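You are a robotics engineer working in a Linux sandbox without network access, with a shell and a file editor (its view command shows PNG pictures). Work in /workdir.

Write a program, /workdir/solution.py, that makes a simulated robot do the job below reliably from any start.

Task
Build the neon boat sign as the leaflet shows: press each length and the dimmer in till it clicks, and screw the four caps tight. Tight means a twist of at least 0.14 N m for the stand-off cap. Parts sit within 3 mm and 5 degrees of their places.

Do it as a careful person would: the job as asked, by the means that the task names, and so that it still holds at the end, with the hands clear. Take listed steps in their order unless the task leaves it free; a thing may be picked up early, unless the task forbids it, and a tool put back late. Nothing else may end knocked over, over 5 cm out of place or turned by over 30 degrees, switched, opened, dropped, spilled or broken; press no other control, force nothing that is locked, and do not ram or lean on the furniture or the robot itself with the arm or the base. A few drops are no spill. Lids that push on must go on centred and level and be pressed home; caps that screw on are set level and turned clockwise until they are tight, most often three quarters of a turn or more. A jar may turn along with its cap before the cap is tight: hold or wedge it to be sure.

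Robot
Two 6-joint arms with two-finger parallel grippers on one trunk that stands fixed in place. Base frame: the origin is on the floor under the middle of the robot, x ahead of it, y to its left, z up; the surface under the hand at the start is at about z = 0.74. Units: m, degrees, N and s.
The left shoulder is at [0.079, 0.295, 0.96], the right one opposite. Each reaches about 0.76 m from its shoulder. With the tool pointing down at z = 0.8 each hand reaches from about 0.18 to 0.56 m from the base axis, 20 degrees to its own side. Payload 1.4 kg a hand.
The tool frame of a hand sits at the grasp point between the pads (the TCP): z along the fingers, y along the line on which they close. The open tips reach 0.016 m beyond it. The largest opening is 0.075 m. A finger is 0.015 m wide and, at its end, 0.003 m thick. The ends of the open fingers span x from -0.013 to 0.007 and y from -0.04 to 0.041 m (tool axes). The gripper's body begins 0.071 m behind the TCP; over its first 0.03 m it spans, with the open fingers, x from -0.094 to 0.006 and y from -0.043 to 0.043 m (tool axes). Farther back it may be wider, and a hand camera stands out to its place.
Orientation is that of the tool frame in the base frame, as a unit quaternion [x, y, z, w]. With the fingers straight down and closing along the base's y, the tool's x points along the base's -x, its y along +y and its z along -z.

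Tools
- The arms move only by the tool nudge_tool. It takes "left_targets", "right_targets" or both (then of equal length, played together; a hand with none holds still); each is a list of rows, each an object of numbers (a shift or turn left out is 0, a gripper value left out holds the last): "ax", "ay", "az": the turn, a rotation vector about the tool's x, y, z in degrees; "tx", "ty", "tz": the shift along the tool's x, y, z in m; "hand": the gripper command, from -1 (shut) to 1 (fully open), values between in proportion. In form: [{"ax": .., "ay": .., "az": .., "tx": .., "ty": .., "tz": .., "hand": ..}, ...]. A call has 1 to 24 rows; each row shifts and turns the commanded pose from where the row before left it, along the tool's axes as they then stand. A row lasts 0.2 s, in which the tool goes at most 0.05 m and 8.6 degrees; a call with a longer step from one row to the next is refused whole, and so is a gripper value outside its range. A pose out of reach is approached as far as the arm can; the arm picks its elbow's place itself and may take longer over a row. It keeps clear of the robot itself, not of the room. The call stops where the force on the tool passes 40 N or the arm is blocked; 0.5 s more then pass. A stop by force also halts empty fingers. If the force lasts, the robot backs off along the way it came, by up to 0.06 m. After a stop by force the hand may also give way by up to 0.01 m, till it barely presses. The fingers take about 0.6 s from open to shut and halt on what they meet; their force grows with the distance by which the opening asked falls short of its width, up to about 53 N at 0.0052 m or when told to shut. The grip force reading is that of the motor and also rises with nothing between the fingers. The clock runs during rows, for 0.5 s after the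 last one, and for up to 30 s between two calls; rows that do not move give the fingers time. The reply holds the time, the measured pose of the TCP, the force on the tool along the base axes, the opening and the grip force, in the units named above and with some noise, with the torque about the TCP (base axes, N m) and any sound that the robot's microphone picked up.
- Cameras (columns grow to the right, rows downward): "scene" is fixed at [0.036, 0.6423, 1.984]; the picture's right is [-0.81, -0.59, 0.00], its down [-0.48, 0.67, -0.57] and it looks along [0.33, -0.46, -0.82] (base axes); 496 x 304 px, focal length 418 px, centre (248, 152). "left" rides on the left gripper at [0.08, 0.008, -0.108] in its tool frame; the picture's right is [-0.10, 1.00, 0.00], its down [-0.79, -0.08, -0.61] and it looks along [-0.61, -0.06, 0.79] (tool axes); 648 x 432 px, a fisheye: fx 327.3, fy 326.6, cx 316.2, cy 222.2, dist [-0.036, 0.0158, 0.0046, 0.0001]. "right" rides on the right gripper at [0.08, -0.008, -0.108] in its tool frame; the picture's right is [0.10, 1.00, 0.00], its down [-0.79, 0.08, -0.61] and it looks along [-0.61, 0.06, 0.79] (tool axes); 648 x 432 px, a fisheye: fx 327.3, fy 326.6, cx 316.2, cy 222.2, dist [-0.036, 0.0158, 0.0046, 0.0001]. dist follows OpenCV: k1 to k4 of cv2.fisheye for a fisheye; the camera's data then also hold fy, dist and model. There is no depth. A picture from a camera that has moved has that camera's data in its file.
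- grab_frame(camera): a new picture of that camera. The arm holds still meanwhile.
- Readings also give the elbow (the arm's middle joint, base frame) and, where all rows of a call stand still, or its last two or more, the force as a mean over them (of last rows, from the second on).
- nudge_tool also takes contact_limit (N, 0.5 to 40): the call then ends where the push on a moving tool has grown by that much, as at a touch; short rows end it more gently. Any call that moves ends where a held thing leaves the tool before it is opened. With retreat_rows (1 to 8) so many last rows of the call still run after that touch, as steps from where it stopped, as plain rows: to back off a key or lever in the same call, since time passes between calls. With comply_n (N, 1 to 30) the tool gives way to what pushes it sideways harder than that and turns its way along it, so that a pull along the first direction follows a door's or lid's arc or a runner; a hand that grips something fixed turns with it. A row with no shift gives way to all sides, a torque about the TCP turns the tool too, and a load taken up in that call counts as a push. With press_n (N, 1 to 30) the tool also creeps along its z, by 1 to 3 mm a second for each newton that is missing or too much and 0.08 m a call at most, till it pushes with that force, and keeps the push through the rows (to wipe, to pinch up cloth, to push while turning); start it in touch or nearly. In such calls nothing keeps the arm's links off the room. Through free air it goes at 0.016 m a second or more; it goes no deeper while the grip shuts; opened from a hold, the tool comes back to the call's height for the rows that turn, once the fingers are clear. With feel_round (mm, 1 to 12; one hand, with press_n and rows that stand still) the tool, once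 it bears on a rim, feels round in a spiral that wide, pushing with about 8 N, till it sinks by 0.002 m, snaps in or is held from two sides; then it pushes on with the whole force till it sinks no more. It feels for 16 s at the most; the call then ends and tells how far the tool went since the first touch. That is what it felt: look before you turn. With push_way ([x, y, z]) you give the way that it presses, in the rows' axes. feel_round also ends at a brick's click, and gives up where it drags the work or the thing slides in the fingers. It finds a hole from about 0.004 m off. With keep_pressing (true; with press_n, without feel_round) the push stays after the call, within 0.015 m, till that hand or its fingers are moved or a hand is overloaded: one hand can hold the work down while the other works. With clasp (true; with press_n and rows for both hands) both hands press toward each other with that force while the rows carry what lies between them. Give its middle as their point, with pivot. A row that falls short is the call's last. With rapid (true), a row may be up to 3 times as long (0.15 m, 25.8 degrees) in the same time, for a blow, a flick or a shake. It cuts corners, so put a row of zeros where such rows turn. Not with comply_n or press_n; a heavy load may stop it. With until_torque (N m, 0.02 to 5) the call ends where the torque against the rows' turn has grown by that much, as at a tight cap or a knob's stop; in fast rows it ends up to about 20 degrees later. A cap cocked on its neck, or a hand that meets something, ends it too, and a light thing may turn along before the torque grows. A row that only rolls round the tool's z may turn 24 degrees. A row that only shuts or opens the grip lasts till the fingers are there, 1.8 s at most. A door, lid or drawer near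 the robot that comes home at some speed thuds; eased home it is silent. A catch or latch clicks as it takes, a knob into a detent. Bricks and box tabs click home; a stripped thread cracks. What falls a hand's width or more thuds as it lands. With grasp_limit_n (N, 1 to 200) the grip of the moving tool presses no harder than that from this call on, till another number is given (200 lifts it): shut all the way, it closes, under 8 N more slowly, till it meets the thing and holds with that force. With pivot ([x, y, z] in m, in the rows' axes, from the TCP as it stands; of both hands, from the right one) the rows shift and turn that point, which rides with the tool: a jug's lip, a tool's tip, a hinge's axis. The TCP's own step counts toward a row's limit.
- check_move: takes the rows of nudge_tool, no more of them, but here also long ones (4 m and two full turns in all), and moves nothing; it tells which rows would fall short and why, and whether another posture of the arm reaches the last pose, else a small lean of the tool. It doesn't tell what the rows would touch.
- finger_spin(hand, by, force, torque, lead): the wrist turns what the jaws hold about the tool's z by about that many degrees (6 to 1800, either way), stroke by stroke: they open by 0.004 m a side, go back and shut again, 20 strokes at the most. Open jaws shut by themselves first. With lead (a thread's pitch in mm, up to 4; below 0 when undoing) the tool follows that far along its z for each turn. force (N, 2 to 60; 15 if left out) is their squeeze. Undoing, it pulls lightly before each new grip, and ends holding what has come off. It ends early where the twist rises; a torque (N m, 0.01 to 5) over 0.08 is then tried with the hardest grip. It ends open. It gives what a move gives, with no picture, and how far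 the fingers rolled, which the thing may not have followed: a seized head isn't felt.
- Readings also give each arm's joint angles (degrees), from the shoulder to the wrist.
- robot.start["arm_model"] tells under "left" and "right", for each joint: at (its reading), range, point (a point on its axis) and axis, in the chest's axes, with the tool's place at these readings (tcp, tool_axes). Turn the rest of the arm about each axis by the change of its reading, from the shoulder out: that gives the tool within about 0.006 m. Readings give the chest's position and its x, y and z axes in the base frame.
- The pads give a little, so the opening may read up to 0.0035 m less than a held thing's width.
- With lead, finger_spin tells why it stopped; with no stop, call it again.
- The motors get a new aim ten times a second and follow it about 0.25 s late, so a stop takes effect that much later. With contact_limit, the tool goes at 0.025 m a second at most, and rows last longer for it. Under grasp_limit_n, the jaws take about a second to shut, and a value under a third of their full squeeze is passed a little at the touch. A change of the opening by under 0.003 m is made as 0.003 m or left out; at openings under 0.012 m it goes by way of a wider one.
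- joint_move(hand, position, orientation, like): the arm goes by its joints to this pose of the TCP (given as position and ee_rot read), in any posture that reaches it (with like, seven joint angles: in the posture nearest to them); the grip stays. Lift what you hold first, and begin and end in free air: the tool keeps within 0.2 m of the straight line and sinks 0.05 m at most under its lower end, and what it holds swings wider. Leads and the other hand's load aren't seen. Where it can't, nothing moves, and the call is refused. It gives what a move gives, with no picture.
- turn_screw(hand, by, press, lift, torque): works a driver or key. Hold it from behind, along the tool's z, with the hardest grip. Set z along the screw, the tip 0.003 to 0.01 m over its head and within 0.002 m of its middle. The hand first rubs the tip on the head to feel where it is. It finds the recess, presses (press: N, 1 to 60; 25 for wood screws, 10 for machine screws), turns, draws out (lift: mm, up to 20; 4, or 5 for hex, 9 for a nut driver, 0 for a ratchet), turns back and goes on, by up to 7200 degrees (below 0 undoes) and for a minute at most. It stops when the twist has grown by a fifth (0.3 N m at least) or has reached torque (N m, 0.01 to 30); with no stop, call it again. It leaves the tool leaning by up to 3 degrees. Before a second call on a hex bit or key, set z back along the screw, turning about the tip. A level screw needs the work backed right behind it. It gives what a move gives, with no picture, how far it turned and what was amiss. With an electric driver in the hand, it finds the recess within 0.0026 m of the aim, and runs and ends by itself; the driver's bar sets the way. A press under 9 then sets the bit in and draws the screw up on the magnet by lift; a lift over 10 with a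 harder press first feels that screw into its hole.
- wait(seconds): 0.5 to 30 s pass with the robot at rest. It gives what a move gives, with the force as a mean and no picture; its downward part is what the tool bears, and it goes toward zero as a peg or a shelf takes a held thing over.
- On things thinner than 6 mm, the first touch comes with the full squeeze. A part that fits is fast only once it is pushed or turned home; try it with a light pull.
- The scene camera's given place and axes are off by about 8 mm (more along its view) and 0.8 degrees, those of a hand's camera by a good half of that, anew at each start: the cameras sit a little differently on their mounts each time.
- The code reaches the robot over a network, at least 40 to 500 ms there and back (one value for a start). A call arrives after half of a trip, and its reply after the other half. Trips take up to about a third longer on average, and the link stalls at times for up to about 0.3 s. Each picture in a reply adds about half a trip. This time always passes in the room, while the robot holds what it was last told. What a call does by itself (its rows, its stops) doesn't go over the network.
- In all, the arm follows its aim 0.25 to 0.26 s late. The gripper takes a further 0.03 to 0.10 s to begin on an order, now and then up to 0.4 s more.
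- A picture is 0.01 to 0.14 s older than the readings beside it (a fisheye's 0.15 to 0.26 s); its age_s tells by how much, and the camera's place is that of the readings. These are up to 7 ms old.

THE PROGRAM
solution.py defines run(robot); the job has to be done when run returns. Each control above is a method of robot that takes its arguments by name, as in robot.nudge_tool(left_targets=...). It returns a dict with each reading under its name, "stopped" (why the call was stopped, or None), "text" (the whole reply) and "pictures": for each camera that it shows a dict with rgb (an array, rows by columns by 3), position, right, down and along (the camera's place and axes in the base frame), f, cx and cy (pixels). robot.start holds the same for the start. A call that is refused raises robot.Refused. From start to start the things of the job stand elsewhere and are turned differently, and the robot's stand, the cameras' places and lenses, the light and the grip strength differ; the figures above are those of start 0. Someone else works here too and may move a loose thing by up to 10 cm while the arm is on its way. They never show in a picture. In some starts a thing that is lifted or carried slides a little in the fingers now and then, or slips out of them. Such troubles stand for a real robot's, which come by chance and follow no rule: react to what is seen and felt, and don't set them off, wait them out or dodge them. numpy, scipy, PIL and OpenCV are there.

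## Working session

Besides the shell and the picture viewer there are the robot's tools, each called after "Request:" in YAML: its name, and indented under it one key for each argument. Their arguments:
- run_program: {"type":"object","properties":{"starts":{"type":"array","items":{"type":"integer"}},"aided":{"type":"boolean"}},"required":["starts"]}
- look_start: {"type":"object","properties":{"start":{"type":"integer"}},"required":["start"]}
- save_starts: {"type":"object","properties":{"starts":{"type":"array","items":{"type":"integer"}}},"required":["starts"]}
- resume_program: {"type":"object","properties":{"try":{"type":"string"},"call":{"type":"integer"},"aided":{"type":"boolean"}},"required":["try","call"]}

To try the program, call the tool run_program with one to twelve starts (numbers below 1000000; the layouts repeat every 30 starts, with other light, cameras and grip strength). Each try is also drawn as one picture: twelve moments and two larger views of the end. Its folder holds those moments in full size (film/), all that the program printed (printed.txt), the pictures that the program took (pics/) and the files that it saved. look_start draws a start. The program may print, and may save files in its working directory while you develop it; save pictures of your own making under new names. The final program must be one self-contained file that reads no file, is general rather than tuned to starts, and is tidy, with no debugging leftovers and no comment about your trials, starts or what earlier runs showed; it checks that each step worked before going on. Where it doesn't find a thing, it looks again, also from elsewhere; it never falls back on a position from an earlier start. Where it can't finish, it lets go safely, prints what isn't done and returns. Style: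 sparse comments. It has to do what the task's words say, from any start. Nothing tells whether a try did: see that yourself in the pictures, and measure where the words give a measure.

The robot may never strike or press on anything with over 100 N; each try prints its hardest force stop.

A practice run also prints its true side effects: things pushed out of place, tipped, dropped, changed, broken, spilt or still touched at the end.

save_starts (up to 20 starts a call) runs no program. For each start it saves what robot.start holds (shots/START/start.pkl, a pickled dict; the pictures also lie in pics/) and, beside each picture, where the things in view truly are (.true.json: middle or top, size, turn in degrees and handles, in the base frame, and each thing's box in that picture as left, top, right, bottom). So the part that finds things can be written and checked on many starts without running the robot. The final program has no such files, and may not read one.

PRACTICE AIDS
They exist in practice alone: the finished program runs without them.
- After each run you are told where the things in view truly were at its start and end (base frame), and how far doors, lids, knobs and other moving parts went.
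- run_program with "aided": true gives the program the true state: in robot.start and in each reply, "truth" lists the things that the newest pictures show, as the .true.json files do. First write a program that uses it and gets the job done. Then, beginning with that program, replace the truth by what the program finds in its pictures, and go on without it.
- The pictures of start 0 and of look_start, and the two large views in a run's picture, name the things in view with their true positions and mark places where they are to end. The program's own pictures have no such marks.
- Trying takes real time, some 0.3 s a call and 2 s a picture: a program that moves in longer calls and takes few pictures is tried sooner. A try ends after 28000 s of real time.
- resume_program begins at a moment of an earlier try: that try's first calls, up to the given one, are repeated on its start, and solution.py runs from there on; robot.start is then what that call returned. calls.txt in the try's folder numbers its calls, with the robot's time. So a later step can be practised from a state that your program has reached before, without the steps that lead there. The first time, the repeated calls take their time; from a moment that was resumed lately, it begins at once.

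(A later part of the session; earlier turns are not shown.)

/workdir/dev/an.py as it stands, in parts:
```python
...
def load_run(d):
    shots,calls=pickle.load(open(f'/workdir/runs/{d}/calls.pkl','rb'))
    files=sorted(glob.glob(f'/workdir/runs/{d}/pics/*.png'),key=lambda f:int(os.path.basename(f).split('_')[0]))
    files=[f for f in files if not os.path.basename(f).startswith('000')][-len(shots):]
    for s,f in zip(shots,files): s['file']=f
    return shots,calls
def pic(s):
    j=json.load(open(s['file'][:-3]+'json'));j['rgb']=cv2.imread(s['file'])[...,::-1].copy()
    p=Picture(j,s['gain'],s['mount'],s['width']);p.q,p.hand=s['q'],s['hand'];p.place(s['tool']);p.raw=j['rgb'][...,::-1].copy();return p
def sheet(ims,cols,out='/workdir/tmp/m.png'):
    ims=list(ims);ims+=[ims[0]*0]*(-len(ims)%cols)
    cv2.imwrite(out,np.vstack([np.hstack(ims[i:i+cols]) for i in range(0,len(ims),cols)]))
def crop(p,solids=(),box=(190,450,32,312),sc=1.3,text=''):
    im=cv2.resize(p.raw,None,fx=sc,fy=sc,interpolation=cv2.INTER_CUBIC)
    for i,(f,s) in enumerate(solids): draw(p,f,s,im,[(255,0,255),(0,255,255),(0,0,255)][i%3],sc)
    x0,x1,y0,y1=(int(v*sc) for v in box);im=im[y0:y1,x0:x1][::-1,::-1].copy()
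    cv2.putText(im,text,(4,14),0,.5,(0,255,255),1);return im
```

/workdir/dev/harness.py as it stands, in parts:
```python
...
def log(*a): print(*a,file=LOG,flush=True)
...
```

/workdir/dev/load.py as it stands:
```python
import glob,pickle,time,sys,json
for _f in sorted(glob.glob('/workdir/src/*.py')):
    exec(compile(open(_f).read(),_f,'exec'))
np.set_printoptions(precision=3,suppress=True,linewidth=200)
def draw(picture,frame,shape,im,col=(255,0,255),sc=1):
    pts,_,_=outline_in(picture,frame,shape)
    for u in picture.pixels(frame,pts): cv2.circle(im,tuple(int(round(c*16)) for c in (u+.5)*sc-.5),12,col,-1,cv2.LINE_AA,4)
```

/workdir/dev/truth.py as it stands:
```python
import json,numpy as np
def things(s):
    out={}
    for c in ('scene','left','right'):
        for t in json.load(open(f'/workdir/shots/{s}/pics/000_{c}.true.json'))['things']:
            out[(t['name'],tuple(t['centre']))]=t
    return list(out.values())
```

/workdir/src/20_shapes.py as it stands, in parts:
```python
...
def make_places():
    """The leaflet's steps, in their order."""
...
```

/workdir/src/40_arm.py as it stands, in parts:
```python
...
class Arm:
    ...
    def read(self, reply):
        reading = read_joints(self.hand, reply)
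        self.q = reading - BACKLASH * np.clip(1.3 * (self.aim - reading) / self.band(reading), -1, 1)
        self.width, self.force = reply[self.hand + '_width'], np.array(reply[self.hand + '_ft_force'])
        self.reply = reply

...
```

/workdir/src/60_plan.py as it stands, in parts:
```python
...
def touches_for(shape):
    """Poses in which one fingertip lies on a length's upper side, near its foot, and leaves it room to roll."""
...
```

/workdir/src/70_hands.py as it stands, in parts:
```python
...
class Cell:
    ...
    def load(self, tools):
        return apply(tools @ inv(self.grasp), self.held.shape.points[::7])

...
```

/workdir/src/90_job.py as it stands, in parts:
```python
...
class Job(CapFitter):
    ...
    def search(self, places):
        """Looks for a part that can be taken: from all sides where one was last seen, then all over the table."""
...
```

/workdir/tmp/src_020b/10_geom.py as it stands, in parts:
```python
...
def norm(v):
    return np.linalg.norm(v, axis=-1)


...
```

```bash
cd /workdir; cut -c1-170 runs/025_start10/log.txt | head -50; python3 - <<'E'
import sys
sys.argv=['','025_start10']
exec(open('/workdir/dev/an.py').read())
shots,_=load_run('025_start10');ims=[]
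for n,s in enumerate(shots):
    if 'lies' in s: ims.append(crop(pic(s),box=(250,390,120,240),sc=1.5,text=str(n)))
ims=[im for i,im in enumerate(ims) if 0<i%12<7]
sheet(ims,6)
E
```

```text
  FOOT 0 eye [-137.17  -90.54   76.92] [35.2, 2.3] False
  crease 0.08
  spot 0 long gleam 51 1.00 sd 2.0 [-3.14  0.53 -0.74 -0.    0.02  0.  ]
MOVE long gleam left cost 1.5 roll None from [0.71 0.27 0.74] to [ 0.11 -0.05] hold [-7.34 -0.77 28.35] tilt 48 t 112.6 call 55
  ways [60.8, 2.8, 22.9]
  spot 1 long gleam 51 1.00 sd 3.6 [ 0.21  0.58  0.74  0.02  0.07 -0.42]
  close 44 1.00 [-2.32  1.86 -0.33  0.01  0.01  0.3 ] open 0.013 z 0.4
VAR -3.0 0.013 hold [-0.68  0.    0.73 -0.1   0.99 -0.09 -0.72 -0.14 -0.68]
above 3 [ 0.58 -2.71  4.8 ] w 13.3 lead [-0.12 -2.24 -0.5  -0.89  1.08 -0.68] [([0.721, 0.263, 0.746], -25.0, 90)]
touch 4 [ 1.22 -1.58 -2.28] w 13.3 lead [-0.19  2.84 -0.32  0.29  1.03 -0.46] [([0.721, 0.263, 0.746], -25.0, 90)]
spread 5 [ 2.56 -1.46 -2.04] w 16.3 lead [-0.13  2.62  0.09  0.3   0.93 -0.46] [([0.721, 0.263, 0.746], -25.0, 90)]
spread 6 [ 2.67 -1.68 -2.3 ] w 20.4 lead [-0.1   2.71 -0.21  0.62  0.91 -0.46] [([0.721, 0.263, 0.746], -25.0, 90)]
spread 7 [ 1.05 -2.07 -9.21] w 23.5 lead [-0.11  1.98 -0.04  0.6   0.8  -0.46] [([0.72, 0.262, 0.746], -25.0, 90)]
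spread 8 [ -0.47  -2.04 -12.39] w 27.2 lead [-0.17  1.82 -0.31  0.73  0.81 -0.57] [([0.72, 0.262, 0.746], -25.0, 90)]
spread 9 [ -1.08  -2.16 -11.89] w 30.9 lead [-0.29  1.8  -0.14  0.39  1.21 -0.46] [([0.72, 0.262, 0.746], -25.0, 90)]
spread 10 [  0.24  -5.06 -11.6 ] w 35.0 lead [-0.08  1.65  0.2   0.18  1.42 -0.02] [([0.72, 0.262, 0.746], -25.0, 90)]
spread 11 [ -0.24  -6.73 -11.46] w 39.4 lead [-0.1   1.72  0.08  0.06  1.92  0.31] [([0.72, 0.262, 0.746], -25.0, 90)]
spread 12 [ -0.54  -8.84 -10.74] w 46.2 lead [-0.08  1.75  0.2  -0.36  2.42  0.54] [([0.72, 0.262, 0.746], -25.0, 90)]
spread 13 [ -0.82 -12.67  -9.69] w 54.7 lead [ 0.01  1.82  0.33 -0.96  3.22  0.75] [([0.72, 0.262, 0.746], -25.0, 90)]
up 14 [ 0.2  -7.14 36.78] w 55.4 lead [ 0.34 -2.16 -2.63  2.28  1.33  0.47] [([0.72, 0.262, 0.746], -25.0, 90)]
  ways [60.4, 5.1, 27.3]
  spot 15 long gleam 51 1.00 sd 3.6 [ 0.62 -1.52  0.79  0.01  0.05  0.2 ]
  close 46 1.00 [-1.93  1.03 -0.84  0.01  0.02 -0.09] open 0.013 z -0.0
VAR -5.0 0.013 hold [-0.68  0.    0.73 -0.1   0.99 -0.09 -0.72 -0.14 -0.68]
above 17 [ 0.66 -3.71  1.14] w 12.6 lead [-0.07 -3.    1.21  1.36  1.17  0.8 ] [([0.72, 0.262, 0.746], -25.0, 90)]
touch 18 [ 1.48 -5.06 -2.42] w 12.6 lead [0.09 2.79 1.64 1.04 1.   0.57] [([0.72, 0.262, 0.746], -25.0, 90)]
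spread 19 [ 1.82 -4.4  -2.33] w 16.7 lead [0.06 2.73 1.72 1.14 0.99 0.56] [([0.72, 0.262, 0.746], -25.0, 90)]
spread 20 [ 2.95 -4.86 -2.02] w 19.4 lead [0.14 2.66 1.83 1.33 1.01 0.57] [([0.72, 0.262, 0.746], -25.0, 90)]
spread 21 [ 2.92 -4.55 -2.14] w 23.5 lead [0.11 2.76 1.54 1.64 1.   0.57] [([0.72, 0.262, 0.746], -25.0, 90)]
spread 22 [ 3.47 -4.79 -2.04] w 26.5 lead [0.15 2.63 1.81 1.53 1.01 0.57] [([0.72, 0.262, 0.746], -25.0, 90)]
spread 23 [ -0.08  -5.64 -12.18] w 30.6 lead [0.14 1.81 1.64 1.47 0.78 0.45] [([0.72, 0.262, 0.746], -25.0, 90)]
spread 24 [ -0.87  -6.7  -11.53] w 35.4 lead [0.06 1.91 1.62 1.15 1.29 0.56] [([0.72, 0.262, 0.746], -25.0, 90)]
spread 25 [ -1.42  -8.63 -11.52] w 40.5 lead [0.09 1.94 1.62 0.83 1.69 0.68] [([0.72, 0.262, 0.746], -25.0, 90)]
spread 26 [ -1.53 -10.18 -10.87] w 46.9 lead [0.06 1.86 1.92 0.4  2.29 0.78] [([0.72, 0.262, 0.746], -25.0, 90)]
spread 27 [ -1.93 -13.03 -10.12] w 54.4 lead [ 0.11  1.91  2.03 -0.11  2.89  0.97] [([0.72, 0.262, 0.746], -25.0, 90)]
up 28 [ 2.8  -6.13 39.92] w 54.7 lead [ 0.41 -2.78 -0.79  1.47  0.73 -0.54] [([0.72, 0.262, 0.746], -25.0, 90)]
  ways [60.2, 6.2, 27.4]
  spot 29 long gleam 51 1.00 sd 3.5 [0.09 0.35 0.65 0.02 0.07 0.25]
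  close 44 1.00 [-2.75  0.29 -0.65  0.01 -0.02  0.13] open 0.013 z -0.0
VAR -3 0.02 hold [-0.68  0.    0.73 -0.1   0.99 -0.09 -0.72 -0.14 -0.68]
above 31 [ 0.9  -2.64  2.74] w 12.6 lead [-0.04 -3.24  1.51 -2.01  0.83  0.75] [([0.72, 0.262, 0.746], -25.0, 90)]
touch 32 [ 5.28  0.99 -2.87] w 12.6 lead [-0.17  3.31  1.09  1.    0.8   0.63] [([0.72, 0.262, 0.746], -25.0, 90)]
spread 33 [ 5.65  0.8  -2.84] w 16.7 lead [-0.14  3.29  1.1   1.08  0.82  0.52] [([0.72, 0.262, 0.746], -25.0, 90)]
spread 34 [  2.78  -0.24 -13.16] w 19.7 lead [-0.16  2.3   1.17  1.08  0.81  0.41] [([0.719, 0.261, 0.746], -25.0, 90)]
spread 35 [  2.98  -0.83 -12.9 ] w 23.5 lead [-0.21  2.14  1.52  0.81  1.21  0.51] [([0.719, 0.261, 0.746], -25.0, 90)]
spread 36 [  2.81  -2.75 -12.96] w 27.2 lead [-0.16  2.16  1.48  0.65  1.63  0.52] [([0.719, 0.261, 0.746], -25.0, 90)]
spread 37 [  2.32  -4.01 -12.51] w 30.9 lead [-0.18  2.29  1.33  0.52  2.    0.62] [([0.719, 0.261, 0.746], -25.0, 90)]
spread 38 [  2.45  -5.85 -12.22] w 34.3 lead [-0.1   2.25  1.49  0.23  2.31  0.73] [([0.719, 0.261, 0.746], -25.0, 90)]
spread 39 [  2.5   -8.17 -12.04] w 39.1 lead [-0.02  2.23  1.6  -0.06  2.71  0.83] [([0.719, 0.261, 0.746], -25.0, 90)]
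spread 40 [  1.49 -10.49 -11.09] w 46.9 lead [-0.05  2.41  1.48 -0.5   3.41  0.93] [([0.719, 0.261, 0.746], -25.0, 90)]
```

View /workdir/tmp/m.png

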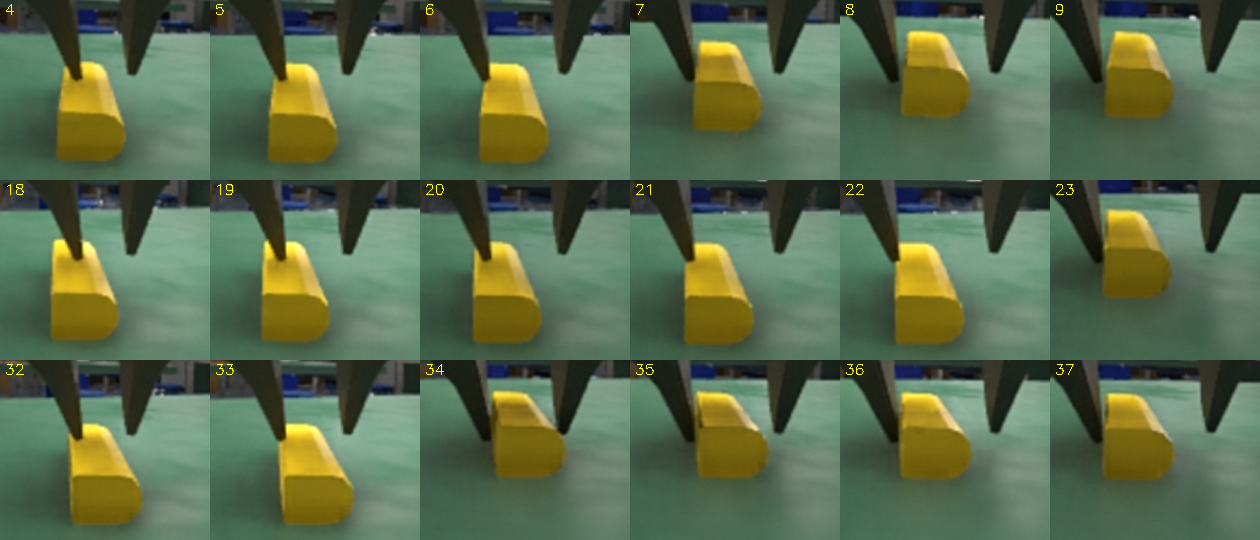

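```bash
cd /workdir; cat > tmp/rolls.py <<'E'
import re,glob,sys
exec(open('/workdir/dev/load.py').read())
shapes={p.shape.name:p.shape for p in make_places()}
for f in sorted(sum([glob.glob('/workdir/runs/%s_*/log.txt'%r) for r in sys.argv[1:]],[])):
    L=open(f).read().splitlines()
    for i,l in enumerate(L):
        m=re.match(r'MOVE (.*) (left|right) cost \S+ roll None from \[(.*?)\].*hold \[(.*?)\] tilt (\d+)',l)
        if not m: continue
        seg=[]
        for k in L[i+1:]:
            if k.startswith('MOVE'): break
            seg.append(k)
        g=lambda w:next((re.search(r'\[(.*?)\]',k).group(1) for k in seg if w in k),'')
        t=lambda s:' '.join('%5.1f'%float(v) for v in s.split())
        holds,_=touches_for(shapes[m.group(1)].on_side);h=holds[norm(holds[:,:3,3]*1000-np.array(m.group(4).split(),float)).argmin()]
        pitch=np.degrees(np.arctan2(h[2,0],-h[2,2]))
        print(f.split('/')[3][:11].ljust(11),m.group(1)[:5],m.group(2)[0],m.group(3)[:11].ljust(11),'tilt',m.group(5).rjust(2),'pitch %3.0f roll %3.0f'%(pitch,np.degrees(np.arcsin(h[2,1]))),'|',t(g('touch miss')),'|',t(g('drag miss')),'OK' if any('ROLLED' in k for k in seg) else 'no')
E
python3 tmp/rolls.py 020 021 022
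```

```text
020_start1  deck  l 0.55 0.32 0 tilt 12 pitch -12 roll -16 |  -0.2  -0.6  -0.1 |  -0.1  24.4 -10.8 OK
020_start1  mast l 0.27 0.07 0 tilt  0 pitch  30 roll -16 |  -2.8  -0.0  -0.3 |  -4.8  19.1  -9.9 no
020_start1  mast r 0.27 0.07 0 tilt 12 pitch -12 roll  16 |  -0.1  -1.3  -0.2 |  -0.9  26.0 -12.1 no
020_start1  mast l 0.28 0.06 0 tilt  0 pitch   0 roll  16 |  -1.7   1.8  -1.6 |   0.8  27.1 -13.0 no
020_start1  mast l 0.27 0.07 0 tilt  0 pitch -12 roll -16 |  -1.1   0.3  -0.6 |   0.1   7.0  -0.1 no
020_start1  mast l 0.28 0.06 0 tilt  0 pitch   0 roll  16 |   0.7   0.6  -1.1 |   0.5  29.0 -12.9 no
020_start1  mast r 0.27 0.07 0 tilt  0 pitch -12 roll -16 |  -1.5  -1.2  -0.1 |   3.6  21.8 -11.0 no
020_start1  mast l 0.28 0.07 0 tilt  0 pitch   0 roll -16 |   1.1   0.6  -0.0 |  -1.7  20.2 -11.1 OK
020_start1  horiz r  0.46 -0.38 tilt  0 pitch   0 roll -16 |   0.9  -0.2   0.4 |  -2.2  26.2 -10.9 OK
020_start1  long  l 0.53 0.22 0 tilt 12 pitch -47 roll -16 |   1.2  -0.1  -0.4 |   0.4  26.6 -12.3 OK
020_start1  short l 0.3  0.26 0 tilt  0 pitch -52 roll -16 |  -0.4   3.1  -1.9 |   1.9  26.5 -10.9 OK
020_start10 deck  l 0.46 0.35 0 tilt  0 pitch  30 roll -16 |  -0.1  -0.1  -0.2 |  -2.2  17.7 -11.3 no
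020_start10 deck  l 0.46 0.35 0 tilt  0 pitch -12 roll -16 |  -0.5   0.6  -1.8 |  -2.8  23.5 -12.6 no
020_start10 deck  l 0.47 0.35 0 tilt  0 pitch   0 roll  16 |   0.7   0.3  -2.6 |  -0.3  23.8 -12.3 no
020_start10 deck  l 0.46 0.35 0 tilt  0 pitch -52 roll -16 |  |  no
020_start10 deck  l 0.46 0.35 0 tilt  0 pitch  30 roll  16 |   1.3   0.8   1.8 |  -0.5  25.0 -12.1 OK
020_start10 penna l 0.27 0.35 0 tilt 15 pitch   0 roll -16 |   1.4   0.1  -1.1 |  -0.2   4.3  -1.7 no
020_start10 penna l 0.27 0.35 0 tilt  0 pitch   0 roll  16 |  -0.0  -0.3  -0.8 |  -2.6   1.7  -0.0 no
020_start10 penna l 0.27 0.35 0 tilt  0 pitch -47 roll -16 |  -0.4  -0.3  -1.2 |   2.2  26.4  -9.5 no
020_start10 penna l 0.27 0.35 0 tilt  0 pitch -47 roll -16 |   0.6  -5.7  -1.0 |   1.7  29.5 -10.5 no
020_start10 penna l 0.27 0.35 0 tilt 30 pitch -52 roll -16 |   0.6   1.0  -1.1 |  -0.5  15.6  -1.6 no
020_start10 penna l 0.27 0.35 0 tilt 15 pitch   0 roll -16 |  -0.0   0.2  -0.8 |  -1.0   3.9  -1.8 no
020_start10 penna l 0.27 0.35 0 tilt  0 pitch   0 roll  16 |  -0.7  -0.2  -1.2 |  -2.3   1.7  -0.1 no
020_start10 horiz r  0.49 -0.42 tilt  0 pitch   0 roll  16 |  -0.4  -0.4   0.2 |  -1.3  14.9  -1.2 no
020_start10 horiz r  0.49 -0.42 tilt 33 pitch -12 roll  16 |   0.7  -1.0  -0.6 |   1.0  19.0  -5.3 OK
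020_start10 long  l 0.71 0.27 0 tilt 47 pitch -47 roll -16 |   1.4  -0.1  -2.4 |   1.0  25.0 -13.6 no
020_start10 long  l 0.72 0.27 0 tilt 47 pitch -47 roll -16 |  |  no
020_start10 long  l 0.71 0.27 0 tilt 41 pitch   0 roll  -8 |  -0.0  -0.7  -1.9 |  -0.4  25.8 -13.5 no
020_start10 long  l 0.71 0.27 0 tilt 47 pitch -47 roll -16 |  -1.1   0.3  -2.6 |  -0.1  25.6 -14.1 no
020_start10 long  l 0.71 0.27 0 tilt 41 pitch   0 roll  16 |  |  no
020_start10 long  l 0.71 0.27 0 tilt 47 pitch -52 roll -16 |  |  no
020_start10 long  l 0.71 0.26 0 tilt 47 pitch -47 roll  16 |  -1.2  -1.9  -2.3 |  -4.4  25.6 -11.8 no
020_start10 short l 0.38 0.26 0 tilt  0 pitch -52 roll -16 |   0.1   0.8  -1.2 |  -0.8  15.9 -11.0 no
020_start10 short l 0.38 0.26 0 tilt  0 pitch -52 roll -16 |   0.5  -0.3  -1.1 |   1.4  17.0 -10.7 OK
020_start12 deck  r 0.29 0.02 0 tilt  0 pitch  30 roll  16 |  -0.6   0.1  -0.7 |  -2.7  19.7 -11.9 no
020_start12 deck  l 0.29 0.02 0 tilt 12 pitch -12 roll -16 |   0.5   1.0  -0.8 |  -0.1  24.0 -10.7 no
020_start12 deck  l 0.29 0.02 0 tilt  0 pitch   0 roll  16 |   1.0   1.0  -1.1 |  -0.6  27.2 -11.5 no
020_start12 deck  l 0.29 0.02 0 tilt 12 pitch  15 roll -16 |  -0.3   0.6  -0.5 |   2.0  22.2 -11.5 OK
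020_start12 penna l 0.28 0.15 0 tilt  0 pitch   0 roll  16 |  -0.3   0.3  -0.6 |   4.9  21.5 -12.2 no
020_start12 penna l 0.28 0.15 0 tilt 12 pitch   0 roll  16 |   0.1   0.9  -0.9 |  -0.2   3.6  -1.3 no
020_start12 penna l 0.28 0.15 0 tilt  0 pitch   0 roll -16 |  -1.2  -0.3  -1.3 |   1.3  27.7 -10.8 no
020_start12 penna l 0.28 0.15 0 tilt 15 pitch   0 roll -16 |  -0.2  -0.1  -0.1 |   4.0  21.0 -11.3 no
020_start12 penna l 0.28 0.15 0 tilt  0 pitch -47 roll  16 |   0.8   0.7  -0.7 |   3.5  23.3 -11.9 no
020_start12 penna r 0.28 0.15 0 tilt 33 pitch  30 roll  16 |   0.3  -0.1  -2.0 |  -6.8  24.0 -12.7 no
020_start12 penna l 0.28 0.15 0 tilt 24 pitch -12 roll  16 |  -0.9  -0.9  -0.7 |  -1.3   2.2  -1.0 no
020_start12 horiz r  0.41 -0.34 tilt  0 pitch -52 roll  -8 |  -0.5   0.3   0.1 |   0.6  21.9  -9.4 OK
020_start12 long  l 0.29 0.54 0 tilt  0 pitch -47 roll -16 |   1.1   1.7  -1.0 |  -0.0  24.3  -8.2 OK
020_start12 short l 0.64 0.46 0 tilt 41 pitch   0 roll   8 |  -0.7   0.0  -1.1 |  -0.8  26.3 -12.4 no
020_start12 short l 0.64 0.46 0 tilt 41 pitch -41 roll  16 |   1.3  -1.7  -1.4 |  -0.7  25.8 -13.2 no
020_start12 short l 0.64 0.46 0 tilt 33 pitch -47 roll -16 |  -0.0   1.4  -1.8 |   2.0  26.6 -10.9 no
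020_start12 short l 0.64 0.46 0 tilt 41 pitch   0 roll   8 |  -0.4   0.2  -1.6 |   0.2  26.6 -13.2 no
020_start12 short l 0.64 0.46 0 tilt 41 pitch -41 roll -16 |   0.1   0.4  -3.5 |   0.3  28.9 -11.3 no
020_start12 short l 0.64 0.46 0 tilt 47 pitch -47 roll  16 |  -1.6   1.6  -1.1 |   0.6  26.1 -11.7 no
020_start12 short l 0.64 0.46 0 tilt 41 pitch   0 roll   8 |   0.4   0.4  -1.2 |  -0.8  26.6 -11.2 no
020_start28 deck  l 0.37 0.29 0 tilt  0 pitch   0 roll  16 |  -0.7  -0.5   1.3 |  -0.8   2.3   1.6 no
020_start28 deck  l 0.37 0.29 0 tilt  0 pitch   0 roll -16 |   0.1  -0.5   0.2 |   0.2   2.9   0.7 no
020_start28 deck  l 0.37 0.29 0 tilt  0 pitch -12 roll -16 |  -0.4  -0.1  -0.2 |  -0.1  21.1 -10.2 no
020_start28 deck  l 0.37 0.29 0 tilt  0 pitch -52 roll   8 |  -2.1  -1.4   1.3 |  -0.8   0.3   1.4 no
020_start28 deck  l 0.37 0.29 0 tilt  0 pitch  30 roll -16 |   0.5  -1.1  -0.3 |   3.5  24.4 -10.2 no
020_start28 deck  l 0.37 0.29 0 tilt 33 pitch -12 roll  16 |   0.2   0.1  -0.2 |   0.2   1.7  -0.3 no
020_start28 penna l 0.29 0.27 0 tilt  0 pitch -47 roll  16 |   0.1   1.4   0.1 |  -3.7  18.2 -11.8 OK
020_start28 horiz r  0.57 -0.18 tilt  0 pitch   0 roll  16 |   0.6  -2.4  -0.8 |  -4.7  21.9 -11.1 no
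020_start28 horiz r  0.57 -0.18 tilt  0 pitch   0 roll  16 |  |  no
020_start28 horiz r  0.57 -0.18 tilt  0 pitch   0 roll  16 |   0.0   1.9  -1.1 |  -4.3  23.0 -11.0 OK
020_start28 long  l 0.26 0.53 0 tilt  0 pitch   0 roll -16 |  -0.1  -0.8  -0.0 |   1.2  25.0 -11.7 OK
020_start28 short l 0.36 0.21 0 tilt  0 pitch   0 roll -16 |  -1.1   0.5  -1.5 |  -4.0  18.4 -13.0 no
020_start28 short l 0.36 0.2  0 tilt 12 pitch -47 roll  16 |  -0.6  -0.2  -0.3 |   0.7  20.9 -11.0 no
020_start28 short l 0.36 0.21 0 tilt  0 pitch -52 roll  16 |   1.0  -0.0  -1.8 |  -8.7  25.3  -9.9 no
020_start28 short l 0.36 0.21 0 tilt  0 pitch -52 roll  16 |  -0.6   0.8   0.0 |   3.1  19.3 -11.9 no
020_start28 short l 0.36 0.21 0 tilt 12 pitch   0 roll  16 |   0.3   0.3  -0.5 |  -0.5  26.6 -11.2 no
020_start28 short l 0.36 0.21 0 tilt  0 pitch   0 roll -16 |  -0.9   0.0  -0.8 |  -2.8  19.4 -12.6 no
020_start28 short l 0.39 0.43 0 tilt  0 pitch -52 roll -16 |   1.3  -0.1   0.0 |  -0.1  19.9  -6.9 OK
022_start0  penna l 0.74 0.38 0 tilt 49 pitch -47 roll  16 |   0.4  -0.2  -2.4 |   3.7 -10.8  -6.6 no
022_start0  penna l 0.74 0.38 0 tilt 48 pitch -47 roll   8 |   0.1   0.9  -2.0 |   6.4 -11.1  -8.2 no
022_start0  penna l 0.74 0.38 0 tilt 54 pitch -52 roll  16 |  -0.4  -0.2  -1.3 |  -0.7  -7.9  -4.7 no
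022_start0  penna l 0.74 0.37 0 tilt 52 pitch -52 roll  -8 |   0.6   1.1  -0.9 |   1.6  -6.4  -8.7 no
022_start0  penna l 0.74 0.38 0 tilt 52 pitch -52 roll   8 |  -0.5   0.7  -1.6 |   7.3  -8.4  -8.5 no
022_start0  penna l 0.74 0.37 0 tilt 47 pitch -47 roll   0 |   2.8   2.6  -1.7 |  -1.0   4.6 -11.7 no
022_start0  penna l 0.74 0.38 0 tilt 54 pitch -52 roll  16 |  -2.1  -2.7  -1.2 |  -2.4  -9.2  -4.7 no
022_start0  short l 0.55 0.43 0 tilt 14 pitch -12 roll  -8 |  -1.0  -0.0  -1.8 |  -3.5  -9.0  -8.7 OK
022_start1  penna l 0.23 0.32 0 tilt 15 pitch  15 roll   0 |   0.3   0.0   0.0 | -10.3   9.7  -6.8 no
022_start1  penna l 0.23 0.32 0 tilt 15 pitch  15 roll   0 |  -0.7   1.4  -0.4 | -10.5   8.8  -9.4 no
022_start1  penna l 0.23 0.32 0 tilt 15 pitch  15 roll   0 |  -0.8   0.4   0.1 | -11.8   9.8  -8.2 no
022_start1  penna l 0.23 0.32 0 tilt 31 pitch  30 roll   8 |   1.1  -3.1  -0.6 |   8.2 -11.6  -8.0 no
022_start1  penna l 0.22 0.32 0 tilt 34 pitch  30 roll -16 |  |  no
022_start1  penna l 0.22 0.32 0 tilt 15 pitch  15 roll   0 |   1.4  -1.7  -0.5 |  -4.2 -19.7   2.1 no
022_start1  mast l 0.27 0.06 0 tilt  8 pitch   0 roll  -8 |   0.3   0.6   0.1 |  -2.5  -9.0  -7.1 OK
022_start10 long  l 0.71 0.27 0 tilt 48 pitch -47 roll  -8 |  -0.8  -0.7  -2.5 |  -3.1 -15.0  -9.0 no
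022_start10 long  l 0.71 0.27 0 tilt 48 pitch -47 roll  -8 |   2.8   1.2  -1.1 |   3.2 -10.3  -7.5 no
022_start10 long  l 0.71 0.26 0 tilt 52 pitch -52 roll   0 |   3.2   1.0  -1.8 |   1.1   3.8 -11.1 no
022_start10 long  l 0.71 0.27 0 tilt 42 pitch -41 roll   8 |  -3.5  -3.2  -3.0 |  -4.1  -1.0  -6.0 no
022_start10 long  l 0.71 0.27 0 tilt 42 pitch -41 roll  -8 |   2.4   1.2  -1.4 |   6.6 -11.4  -7.3 no
022_start10 long  l 0.71 0.27 0 tilt 42 pitch -41 roll   8 |  -1.4  -1.0  -3.3 |   4.8 -12.3  -9.7 no
022_start10 long  l 0.71 0.26 0 tilt 41 pitch -41 roll   0 |  -1.1  -0.6  -2.8 |  -3.6   4.5 -13.0 no
022_start10 short l 0.37 0.26 0 tilt  8 pitch   0 roll  -8 |   0.3  -0.6  -0.5 |  -1.0  -4.8  -8.1 OK
022_start12 horiz r  0.41 -0.29 tilt  8 pitch   0 roll  -8 |   0.6  -0.1   1.2 |  -2.2  -7.3  -6.1 OK
022_start12 penna l 0.28 0.15 0 tilt  8 pitch   0 roll   8 |   1.1   0.1   0.0 |   5.7   1.2  -7.7 OK
022_start16 long  l 0.71 0.14 0 tilt 48 pitch -47 roll  -8 |   1.6   0.5  -4.5 |  -0.1  -7.2 -11.8 no
022_start16 long  l 0.71 0.14 0 tilt 48 pitch -47 roll  -8 |  -0.7   1.1  -1.4 |   0.5  -8.9  -7.4 no
022_start16 long  l 0.71 0.14 0 tilt 47 pitch -47 roll   0 |  -0.5   0.0  -2.1 |  -2.5   9.1 -11.5 no
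022_start16 long  l 0.71 0.14 0 tilt 47 pitch -47 roll   0 |  -5.4  -1.2  -0.7 |  -2.6  -7.8 -11.0 no
022_start16 long  l 0.71 0.14 0 tilt 48 pitch -47 roll  -8 |   0.2  -1.5  -3.9 |   2.4  -6.0 -10.3 no
022_start16 long  l 0.71 0.14 0 tilt 47 pitch -47 roll   0 |  -1.1  -0.6  -2.9 |   2.2  -2.5 -13.7 no
022_start16 long  l 0.71 0.14 0 tilt 47 pitch -47 roll   0 |  -0.5   0.2  -9.0 |  -6.2  -7.3 -19.5 no
022_start16 horiz r  0.43 -0.53 tilt  8 pitch   0 roll   8 |  -1.5  -0.7   0.6 |  -2.5 -17.3   6.8 no
022_start16 horiz r  0.43 -0.53 tilt 25 pitch -24 roll   8 |  -2.3   0.5  -0.9 |  -1.7 -19.1   5.2 no
022_start16 horiz r  0.43 -0.53 tilt  8 pitch   0 roll   8 |   0.2  -0.5  -0.5 |   6.9  -1.7  -7.4 OK
022_start18 mast l 0.35 0.23 0 tilt  8 pitch   0 roll  -8 |  -0.7   0.9   0.2 |  -2.1   2.3  -6.5 OK
022_start18 short l 0.36 0.37 0 tilt  8 pitch   0 roll  -8 |  -0.3  -0.4  -2.2 |  -3.0  -4.9  -9.4 no
022_start18 short l 0.36 0.37 0 tilt 25 pitch -24 roll  -8 |  -0.2  -1.9  -1.7 |  -0.1  -5.8  -8.0 OK
022_start20 deck  l 0.35 0.37 0 tilt  8 pitch   0 roll   8 |  -1.0  -0.4   1.1 |   4.3  -6.8  -5.3 OK
022_start20 mast r 0.29 0.14 0 tilt 14 pitch -12 roll   8 |  -0.7  -0.1  -1.2 |   3.0  -8.1  -8.3 OK
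022_start26 horiz r  0.68 -0.4  tilt 42 pitch -41 roll  -8 |   0.1  -1.3  -0.8 |  -5.9  -9.0  -8.2 no
022_start26 horiz r  0.68 -0.4  tilt 52 pitch -52 roll  -8 |   1.9  -3.2  -1.0 |   1.1  -6.7  -8.3 no
022_start26 horiz r  0.68 -0.4  tilt 36 pitch -33 roll -16 |   2.0  -5.0  -0.1 |   2.9 -25.5   8.8 no
022_start26 horiz r  0.68 -0.4  tilt 47 pitch -47 roll   0 |  -1.4   3.9  -2.2 |   1.7   6.3 -10.4 no
022_start26 horiz r  0.68 -0.4  tilt 36 pitch -33 roll -16 |   0.7   0.6  -0.2 |  -6.4  -6.3  -4.5 OK
022_start26 deck  l 0.55 0.43 0 tilt  8 pitch   0 roll  -8 |  -1.1   1.2  -0.1 |  -1.8  -2.2  -6.8 OK
022_start28 penna l 0.29 0.27 0 tilt  8 pitch   0 roll  -8 |  -0.4  -0.3   0.3 |  -3.7  -2.9  -7.2 OK
022_start28 long  l 0.26 0.52 0 tilt  8 pitch   0 roll  -8 |   0.4  -0.1   0.5 |  -5.6  -6.3  -6.3 OK
```

```bash
cd /workdir; for r in 12 26; do echo == $r; grep -B7 "do not get round" runs/022_start$r/log.txt | cut -c1-210 | grep -v -e checkpoint -e ways; done; echo; grep -h "grip miss" runs/022_*/log.txt | cut -c1-100; cat dev/plantest.py
```

```text
== 12
  crease 0.52
  spot 24 horizon 70 0.99 sd 1.3 [-1.69 -0.25 -1.24  0.    0.1   0.  ]
MOVE horizon right cost 3.8 carry [ 0.42 -0.29] from [ 0.67 -0.27  0.74] to [ 0.11 -0.02] hold [-9.5   0.   19.19] tilt 33 t 119.0 call 54
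  spot 25 horizon 71 1.00 sd 1.7 [ 0.39 -0.16 -0.36 -0.01  0.11  0.04]
  close 68 0.96 [-0.9   0.15 -0.4  -0.02  0.15  0.09] open 0.036000000000000004 z -0.8
  grip miss [10.53  0.11  2.56  0.35 -1.27 -0.25]
TROUBLE the fingers do not get round the horizon 
MOVE horizon right cost 4.1 carry [ 0.42 -0.26] from [ 0.67 -0.27  0.74] to [ 0.11 -0.02] hold [-48.08   0.    19.56] tilt 24 t 141.7 call 65
  spot 27 horizon 71 1.00 sd 1.8 [ 0.36 -0.14 -0.05 -0.01  0.06  0.01]
  close 69 0.97 [-0.85  0.   -0.58 -0.02  0.14  0.05] open 0.036000000000000004 z -0.6
  grip miss [ 7.85 -0.2   2.86  0.09 -1.7   0.2 ]
TROUBLE the fingers do not get round the horizon 
MOVE horizon right cost 4.5 carry [ 0.42 -0.29] from [ 0.67 -0.27  0.74] to [ 0.11 -0.02] hold [23.43  0.   18.51] tilt 41 t 161.5 call 76
  spot 29 horizon 71 1.00 sd 1.5 [-0.1   0.01  0.43 -0.02  0.11  0.01]
  close 68 0.96 [-2.14 -0.16 -0.78 -0.03  0.35 -0.02] open 0.036000000000000004 z -0.3
  grip miss [ 6.    0.2   2.35 -0.2  -0.53  0.61]
TROUBLE the fingers do not get round the horizon 
== 26
LOST rolled
MOVE mainsail right cost 5.5 seat None from [0.55 0.14 0.74] to [-0.    0.04] hold [ 22.63 -27.49  19.19] tilt 33 t 256.8 call 130
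  spot 48 mainsail 105 0.99 sd 1.1 [-0.28  0.68  0.06  0.01 -0.03 -0.03]
  close 105 0.99 [-2.89  2.24  3.01  0.09  0.18 -0.  ] open 0.020999999999999998 z 3.1
  grip miss [-2.57 -3.47 -8.58 -1.16  1.06 -0.15]
TROUBLE the fingers do not get round the mainsail 

  grip miss [-0.15 -0.71  0.49 -0.52 -0.05 -0.1 ]
  grip miss [-1.03  0.59  0.51 -0.49  0.43 -0.04]
  grip miss [-1.52  0.34 -1.35 -1.95  0.5  -0.23]
  grip miss [ 1.56 -2.81  1.43 -0.56  0.37  0.4 ]
  grip miss [-1.05 -0.58 -0.91  0.32  1.45 -0.07]
  grip miss [ 1.5  -0.57  1.47  0.66  0.13 -0.12]
  grip miss [ 3.71 -0.64  2.23  0.3  -0.51  0.01]
  grip miss [ 0.4   1.73  1.55  0.39  0.26 -0.46]
  grip miss [-0.71  0.26 -2.08 -0.06  0.48 -0.22]
  grip miss [10.53  0.11  2.56  0.35 -1.27 -0.25]
  grip miss [ 7.85 -0.2   2.86  0.09 -1.7   0.2 ]
  grip miss [ 6.    0.2   2.35 -0.2  -0.53  0.61]
  grip miss [ 0.18  0.22  1.57 -0.27  0.47 -0.43]
  grip miss [ 0.56 -0.21  0.42 -0.29  0.43  0.18]
  grip miss [ 1.46 -0.88  1.69  0.09 -0.41 -0.29]
  grip miss [ 0.32 -0.7   0.12 -1.39  1.11 -0.22]
  grip miss [ 0.15 -0.55  1.74  0.13 -0.69  0.07]
  grip miss [ 1.4  -0.2  -0.92 -0.46 -0.23  0.22]
  grip miss [ 0.31 -0.38  0.85 -1.02  0.66  0.06]
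  grip miss [ 1.02  0.53  0.82 -0.28  0.19  0.31]
  grip miss [-0.28 -0.44  0.75 -0.22  0.56 -0.41]
  grip miss [ 0.41 -1.25  0.82  0.21 -0.07 -0.07]
  grip miss [ 0.15  0.29  0.42  0.04  0.28 -0.1 ]
  grip miss [ 0.17 -0.37  1.31 -0.47  0.31 -1.2 ]
  grip miss [-1.09  0.31 -0.1   0.72  0.33 -0.4 ]
  grip miss [ 1.05  0.69  1.8  -0.61 -0.85  0.49]
  grip miss [ 0.93  0.03  1.86 -0.47  0.15  0.3 ]
  grip miss [-2.57 -3.47 -8.58 -1.16  1.06 -0.15]
  grip miss [ 0.54 -0.78  0.92 -0.09 -0.49 -0.1 ]
  grip miss [-0.03 -0.09  0.05 -0.01  0.43 -0.1 ]
  grip miss [-0.51 -0.39 -1.45  0.05  0.68 -0.66]
  grip miss [ 0.48  0.35  1.54 -0.1   0.2   0.13]
  grip miss [ 0.71  1.11  1.28 -0.76 -0.15  0.41]
  grip miss [ 1.69  0.32  0.08  0.04 -0.34  0.49]
exec(open('/workdir/dev/load.py').read());exec(open('/workdir/dev/truth.py').read())
import os
class R: pass
def setup(s,seed=0):
    r=R();r.start=pickle.load(open(f'/workdir/shots/{s}/start.pkl','rb'))
    arms={h:Arm(r,h) for h in SIDE};cal=Calibration(arms);th=things(s);b=[t for t in th if 'board' in t['name']][0]
    cal.board=flat_pose(*b['centre'][:2],BOARD_Z,b['yaw']);bench=Bench(cal);rng=np.random.default_rng(s+seed)
    sh={p.shape.name:p.shape for p in bench.places}
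    for t in th:
        n=t['name'].replace('neon ','')
        if n not in sh: continue
        k=sh[n];yaw=t['yaw']+(90 if n in('mast','dimmer') else 0)
        if t['tilt']>45: k=k.on_side;pass
        mid=(k.points.max(0)+k.points.min(0))/2*[1,1,0]
        bench.things.append(Thing(k,flat_pose(*t['centre'][:2],TABLE_Z,yaw)@pose(None,-mid),.3))
    c=bench.cells;near=min(apply(t.pose,t.shape.points)[:,0].min() for t in bench.things)-.015
    near=min(near,apply(cal.board,grid((-.18,.18),(-.135,.135),(0,)))[:,0].min()-.02)
    leaf=(c[...,0]>b['centre'][0]+.24)&(abs(c[...,1]-b['centre'][1]-.03)<.17)&~bench.near_things(.03)
    bench.bare=(c[...,0]>near)&(abs(c[...,1]-b['centre'][1])<.62)&~leaf;bench.open=~leaf;bench.pale=leaf
    while sum(t.shape.name=='cap' for t in bench.things)<4:
        p=np.array([rng.uniform(near+.03,.72),rng.uniform(-.65,-.1),TABLE_Z])
        if norm(p[:2]-[.06,-.3])<.69 and bench.off_board(p)>.03 and min(norm(apply(t.pose,t.shape.line)-p).min() for t in bench.things)>.04 and not(p[0]>b['centre'][0]+.2 and abs(p[1]-b['centre'][1]-.03)<.2):
            bench.things.append(Thing(sh['cap'],pose(None,p),.3))
    return bench,list(arms.values())
PRESS=os.environ.get('PRESS')
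if __name__=='__main__':
  for s in map(int,sys.argv[1:]):
    bench,arms=setup(s);out=[];t0=time.time();n=0
    for place in bench.places:
        th=[t for t in bench.things if t.shape.upright is place.shape]
        th=min(th,key=lambda t:norm(t.pose[:3,3]-(bench.board@place.seat)[:3,3]));o=''
        for k in range(6):
            pl=Planner(bench,arms,th,place);m=pl.best();n+=1
            if m is None: o+='NONE' if any(np.isfinite(c).any() for c in pl.seat_costs.values()) else 'NOSEAT';break
            h=m.arm.hand[0]
            if m.kind=='seat' and place.shape.name=='cap':
                o+='%s%.0f:%d'%(h,m.cost,7.5*len(longest_stroke(pl.relief,m.arm,bench.board@place.seat,m.hold))-7.5);break
            if m.kind=='seat':
                c,seat,short=rate_seats(bench,pl.relief,m.arm,place,m.hold[None]);lean=angle_between(seat[0,:3,2],UP)
                o+='%s%.0f'%(h,m.cost)+('s'*int(short[0]>0))+('/%.0f'%lean if lean>1 else '');break
            o+=h+('R' if m.kind=='roll' else 'M')+('%.0f'%m.cost if m.cost>9 else '')+'>';th.pose=th.pose@pose(None,(0,.0135,0)) if m.kind=='roll' else m.spot
            if m.kind=='roll': th.shape=th.shape.upright
        else: o+='LOOP'
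        bench.things.remove(th)
        if PRESS and place.shape.name!='cap':
            place.state='loose';f=[]
            for k in range(2):
                m=plan_press(bench,arms,place,f);f+=[m]*bool(m);o+='(%s%s%.0f/%.0f)'%(m.kind[0].upper(),m.arm.hand[0],m.cost,m.opening*1000) if m else '(-)'
        place.state='seated';out.append(place.shape.name[:4]+':'+o)
    print(s,n,'%.0fs'%(time.time()-t0),' '.join(out),flush=True)
```

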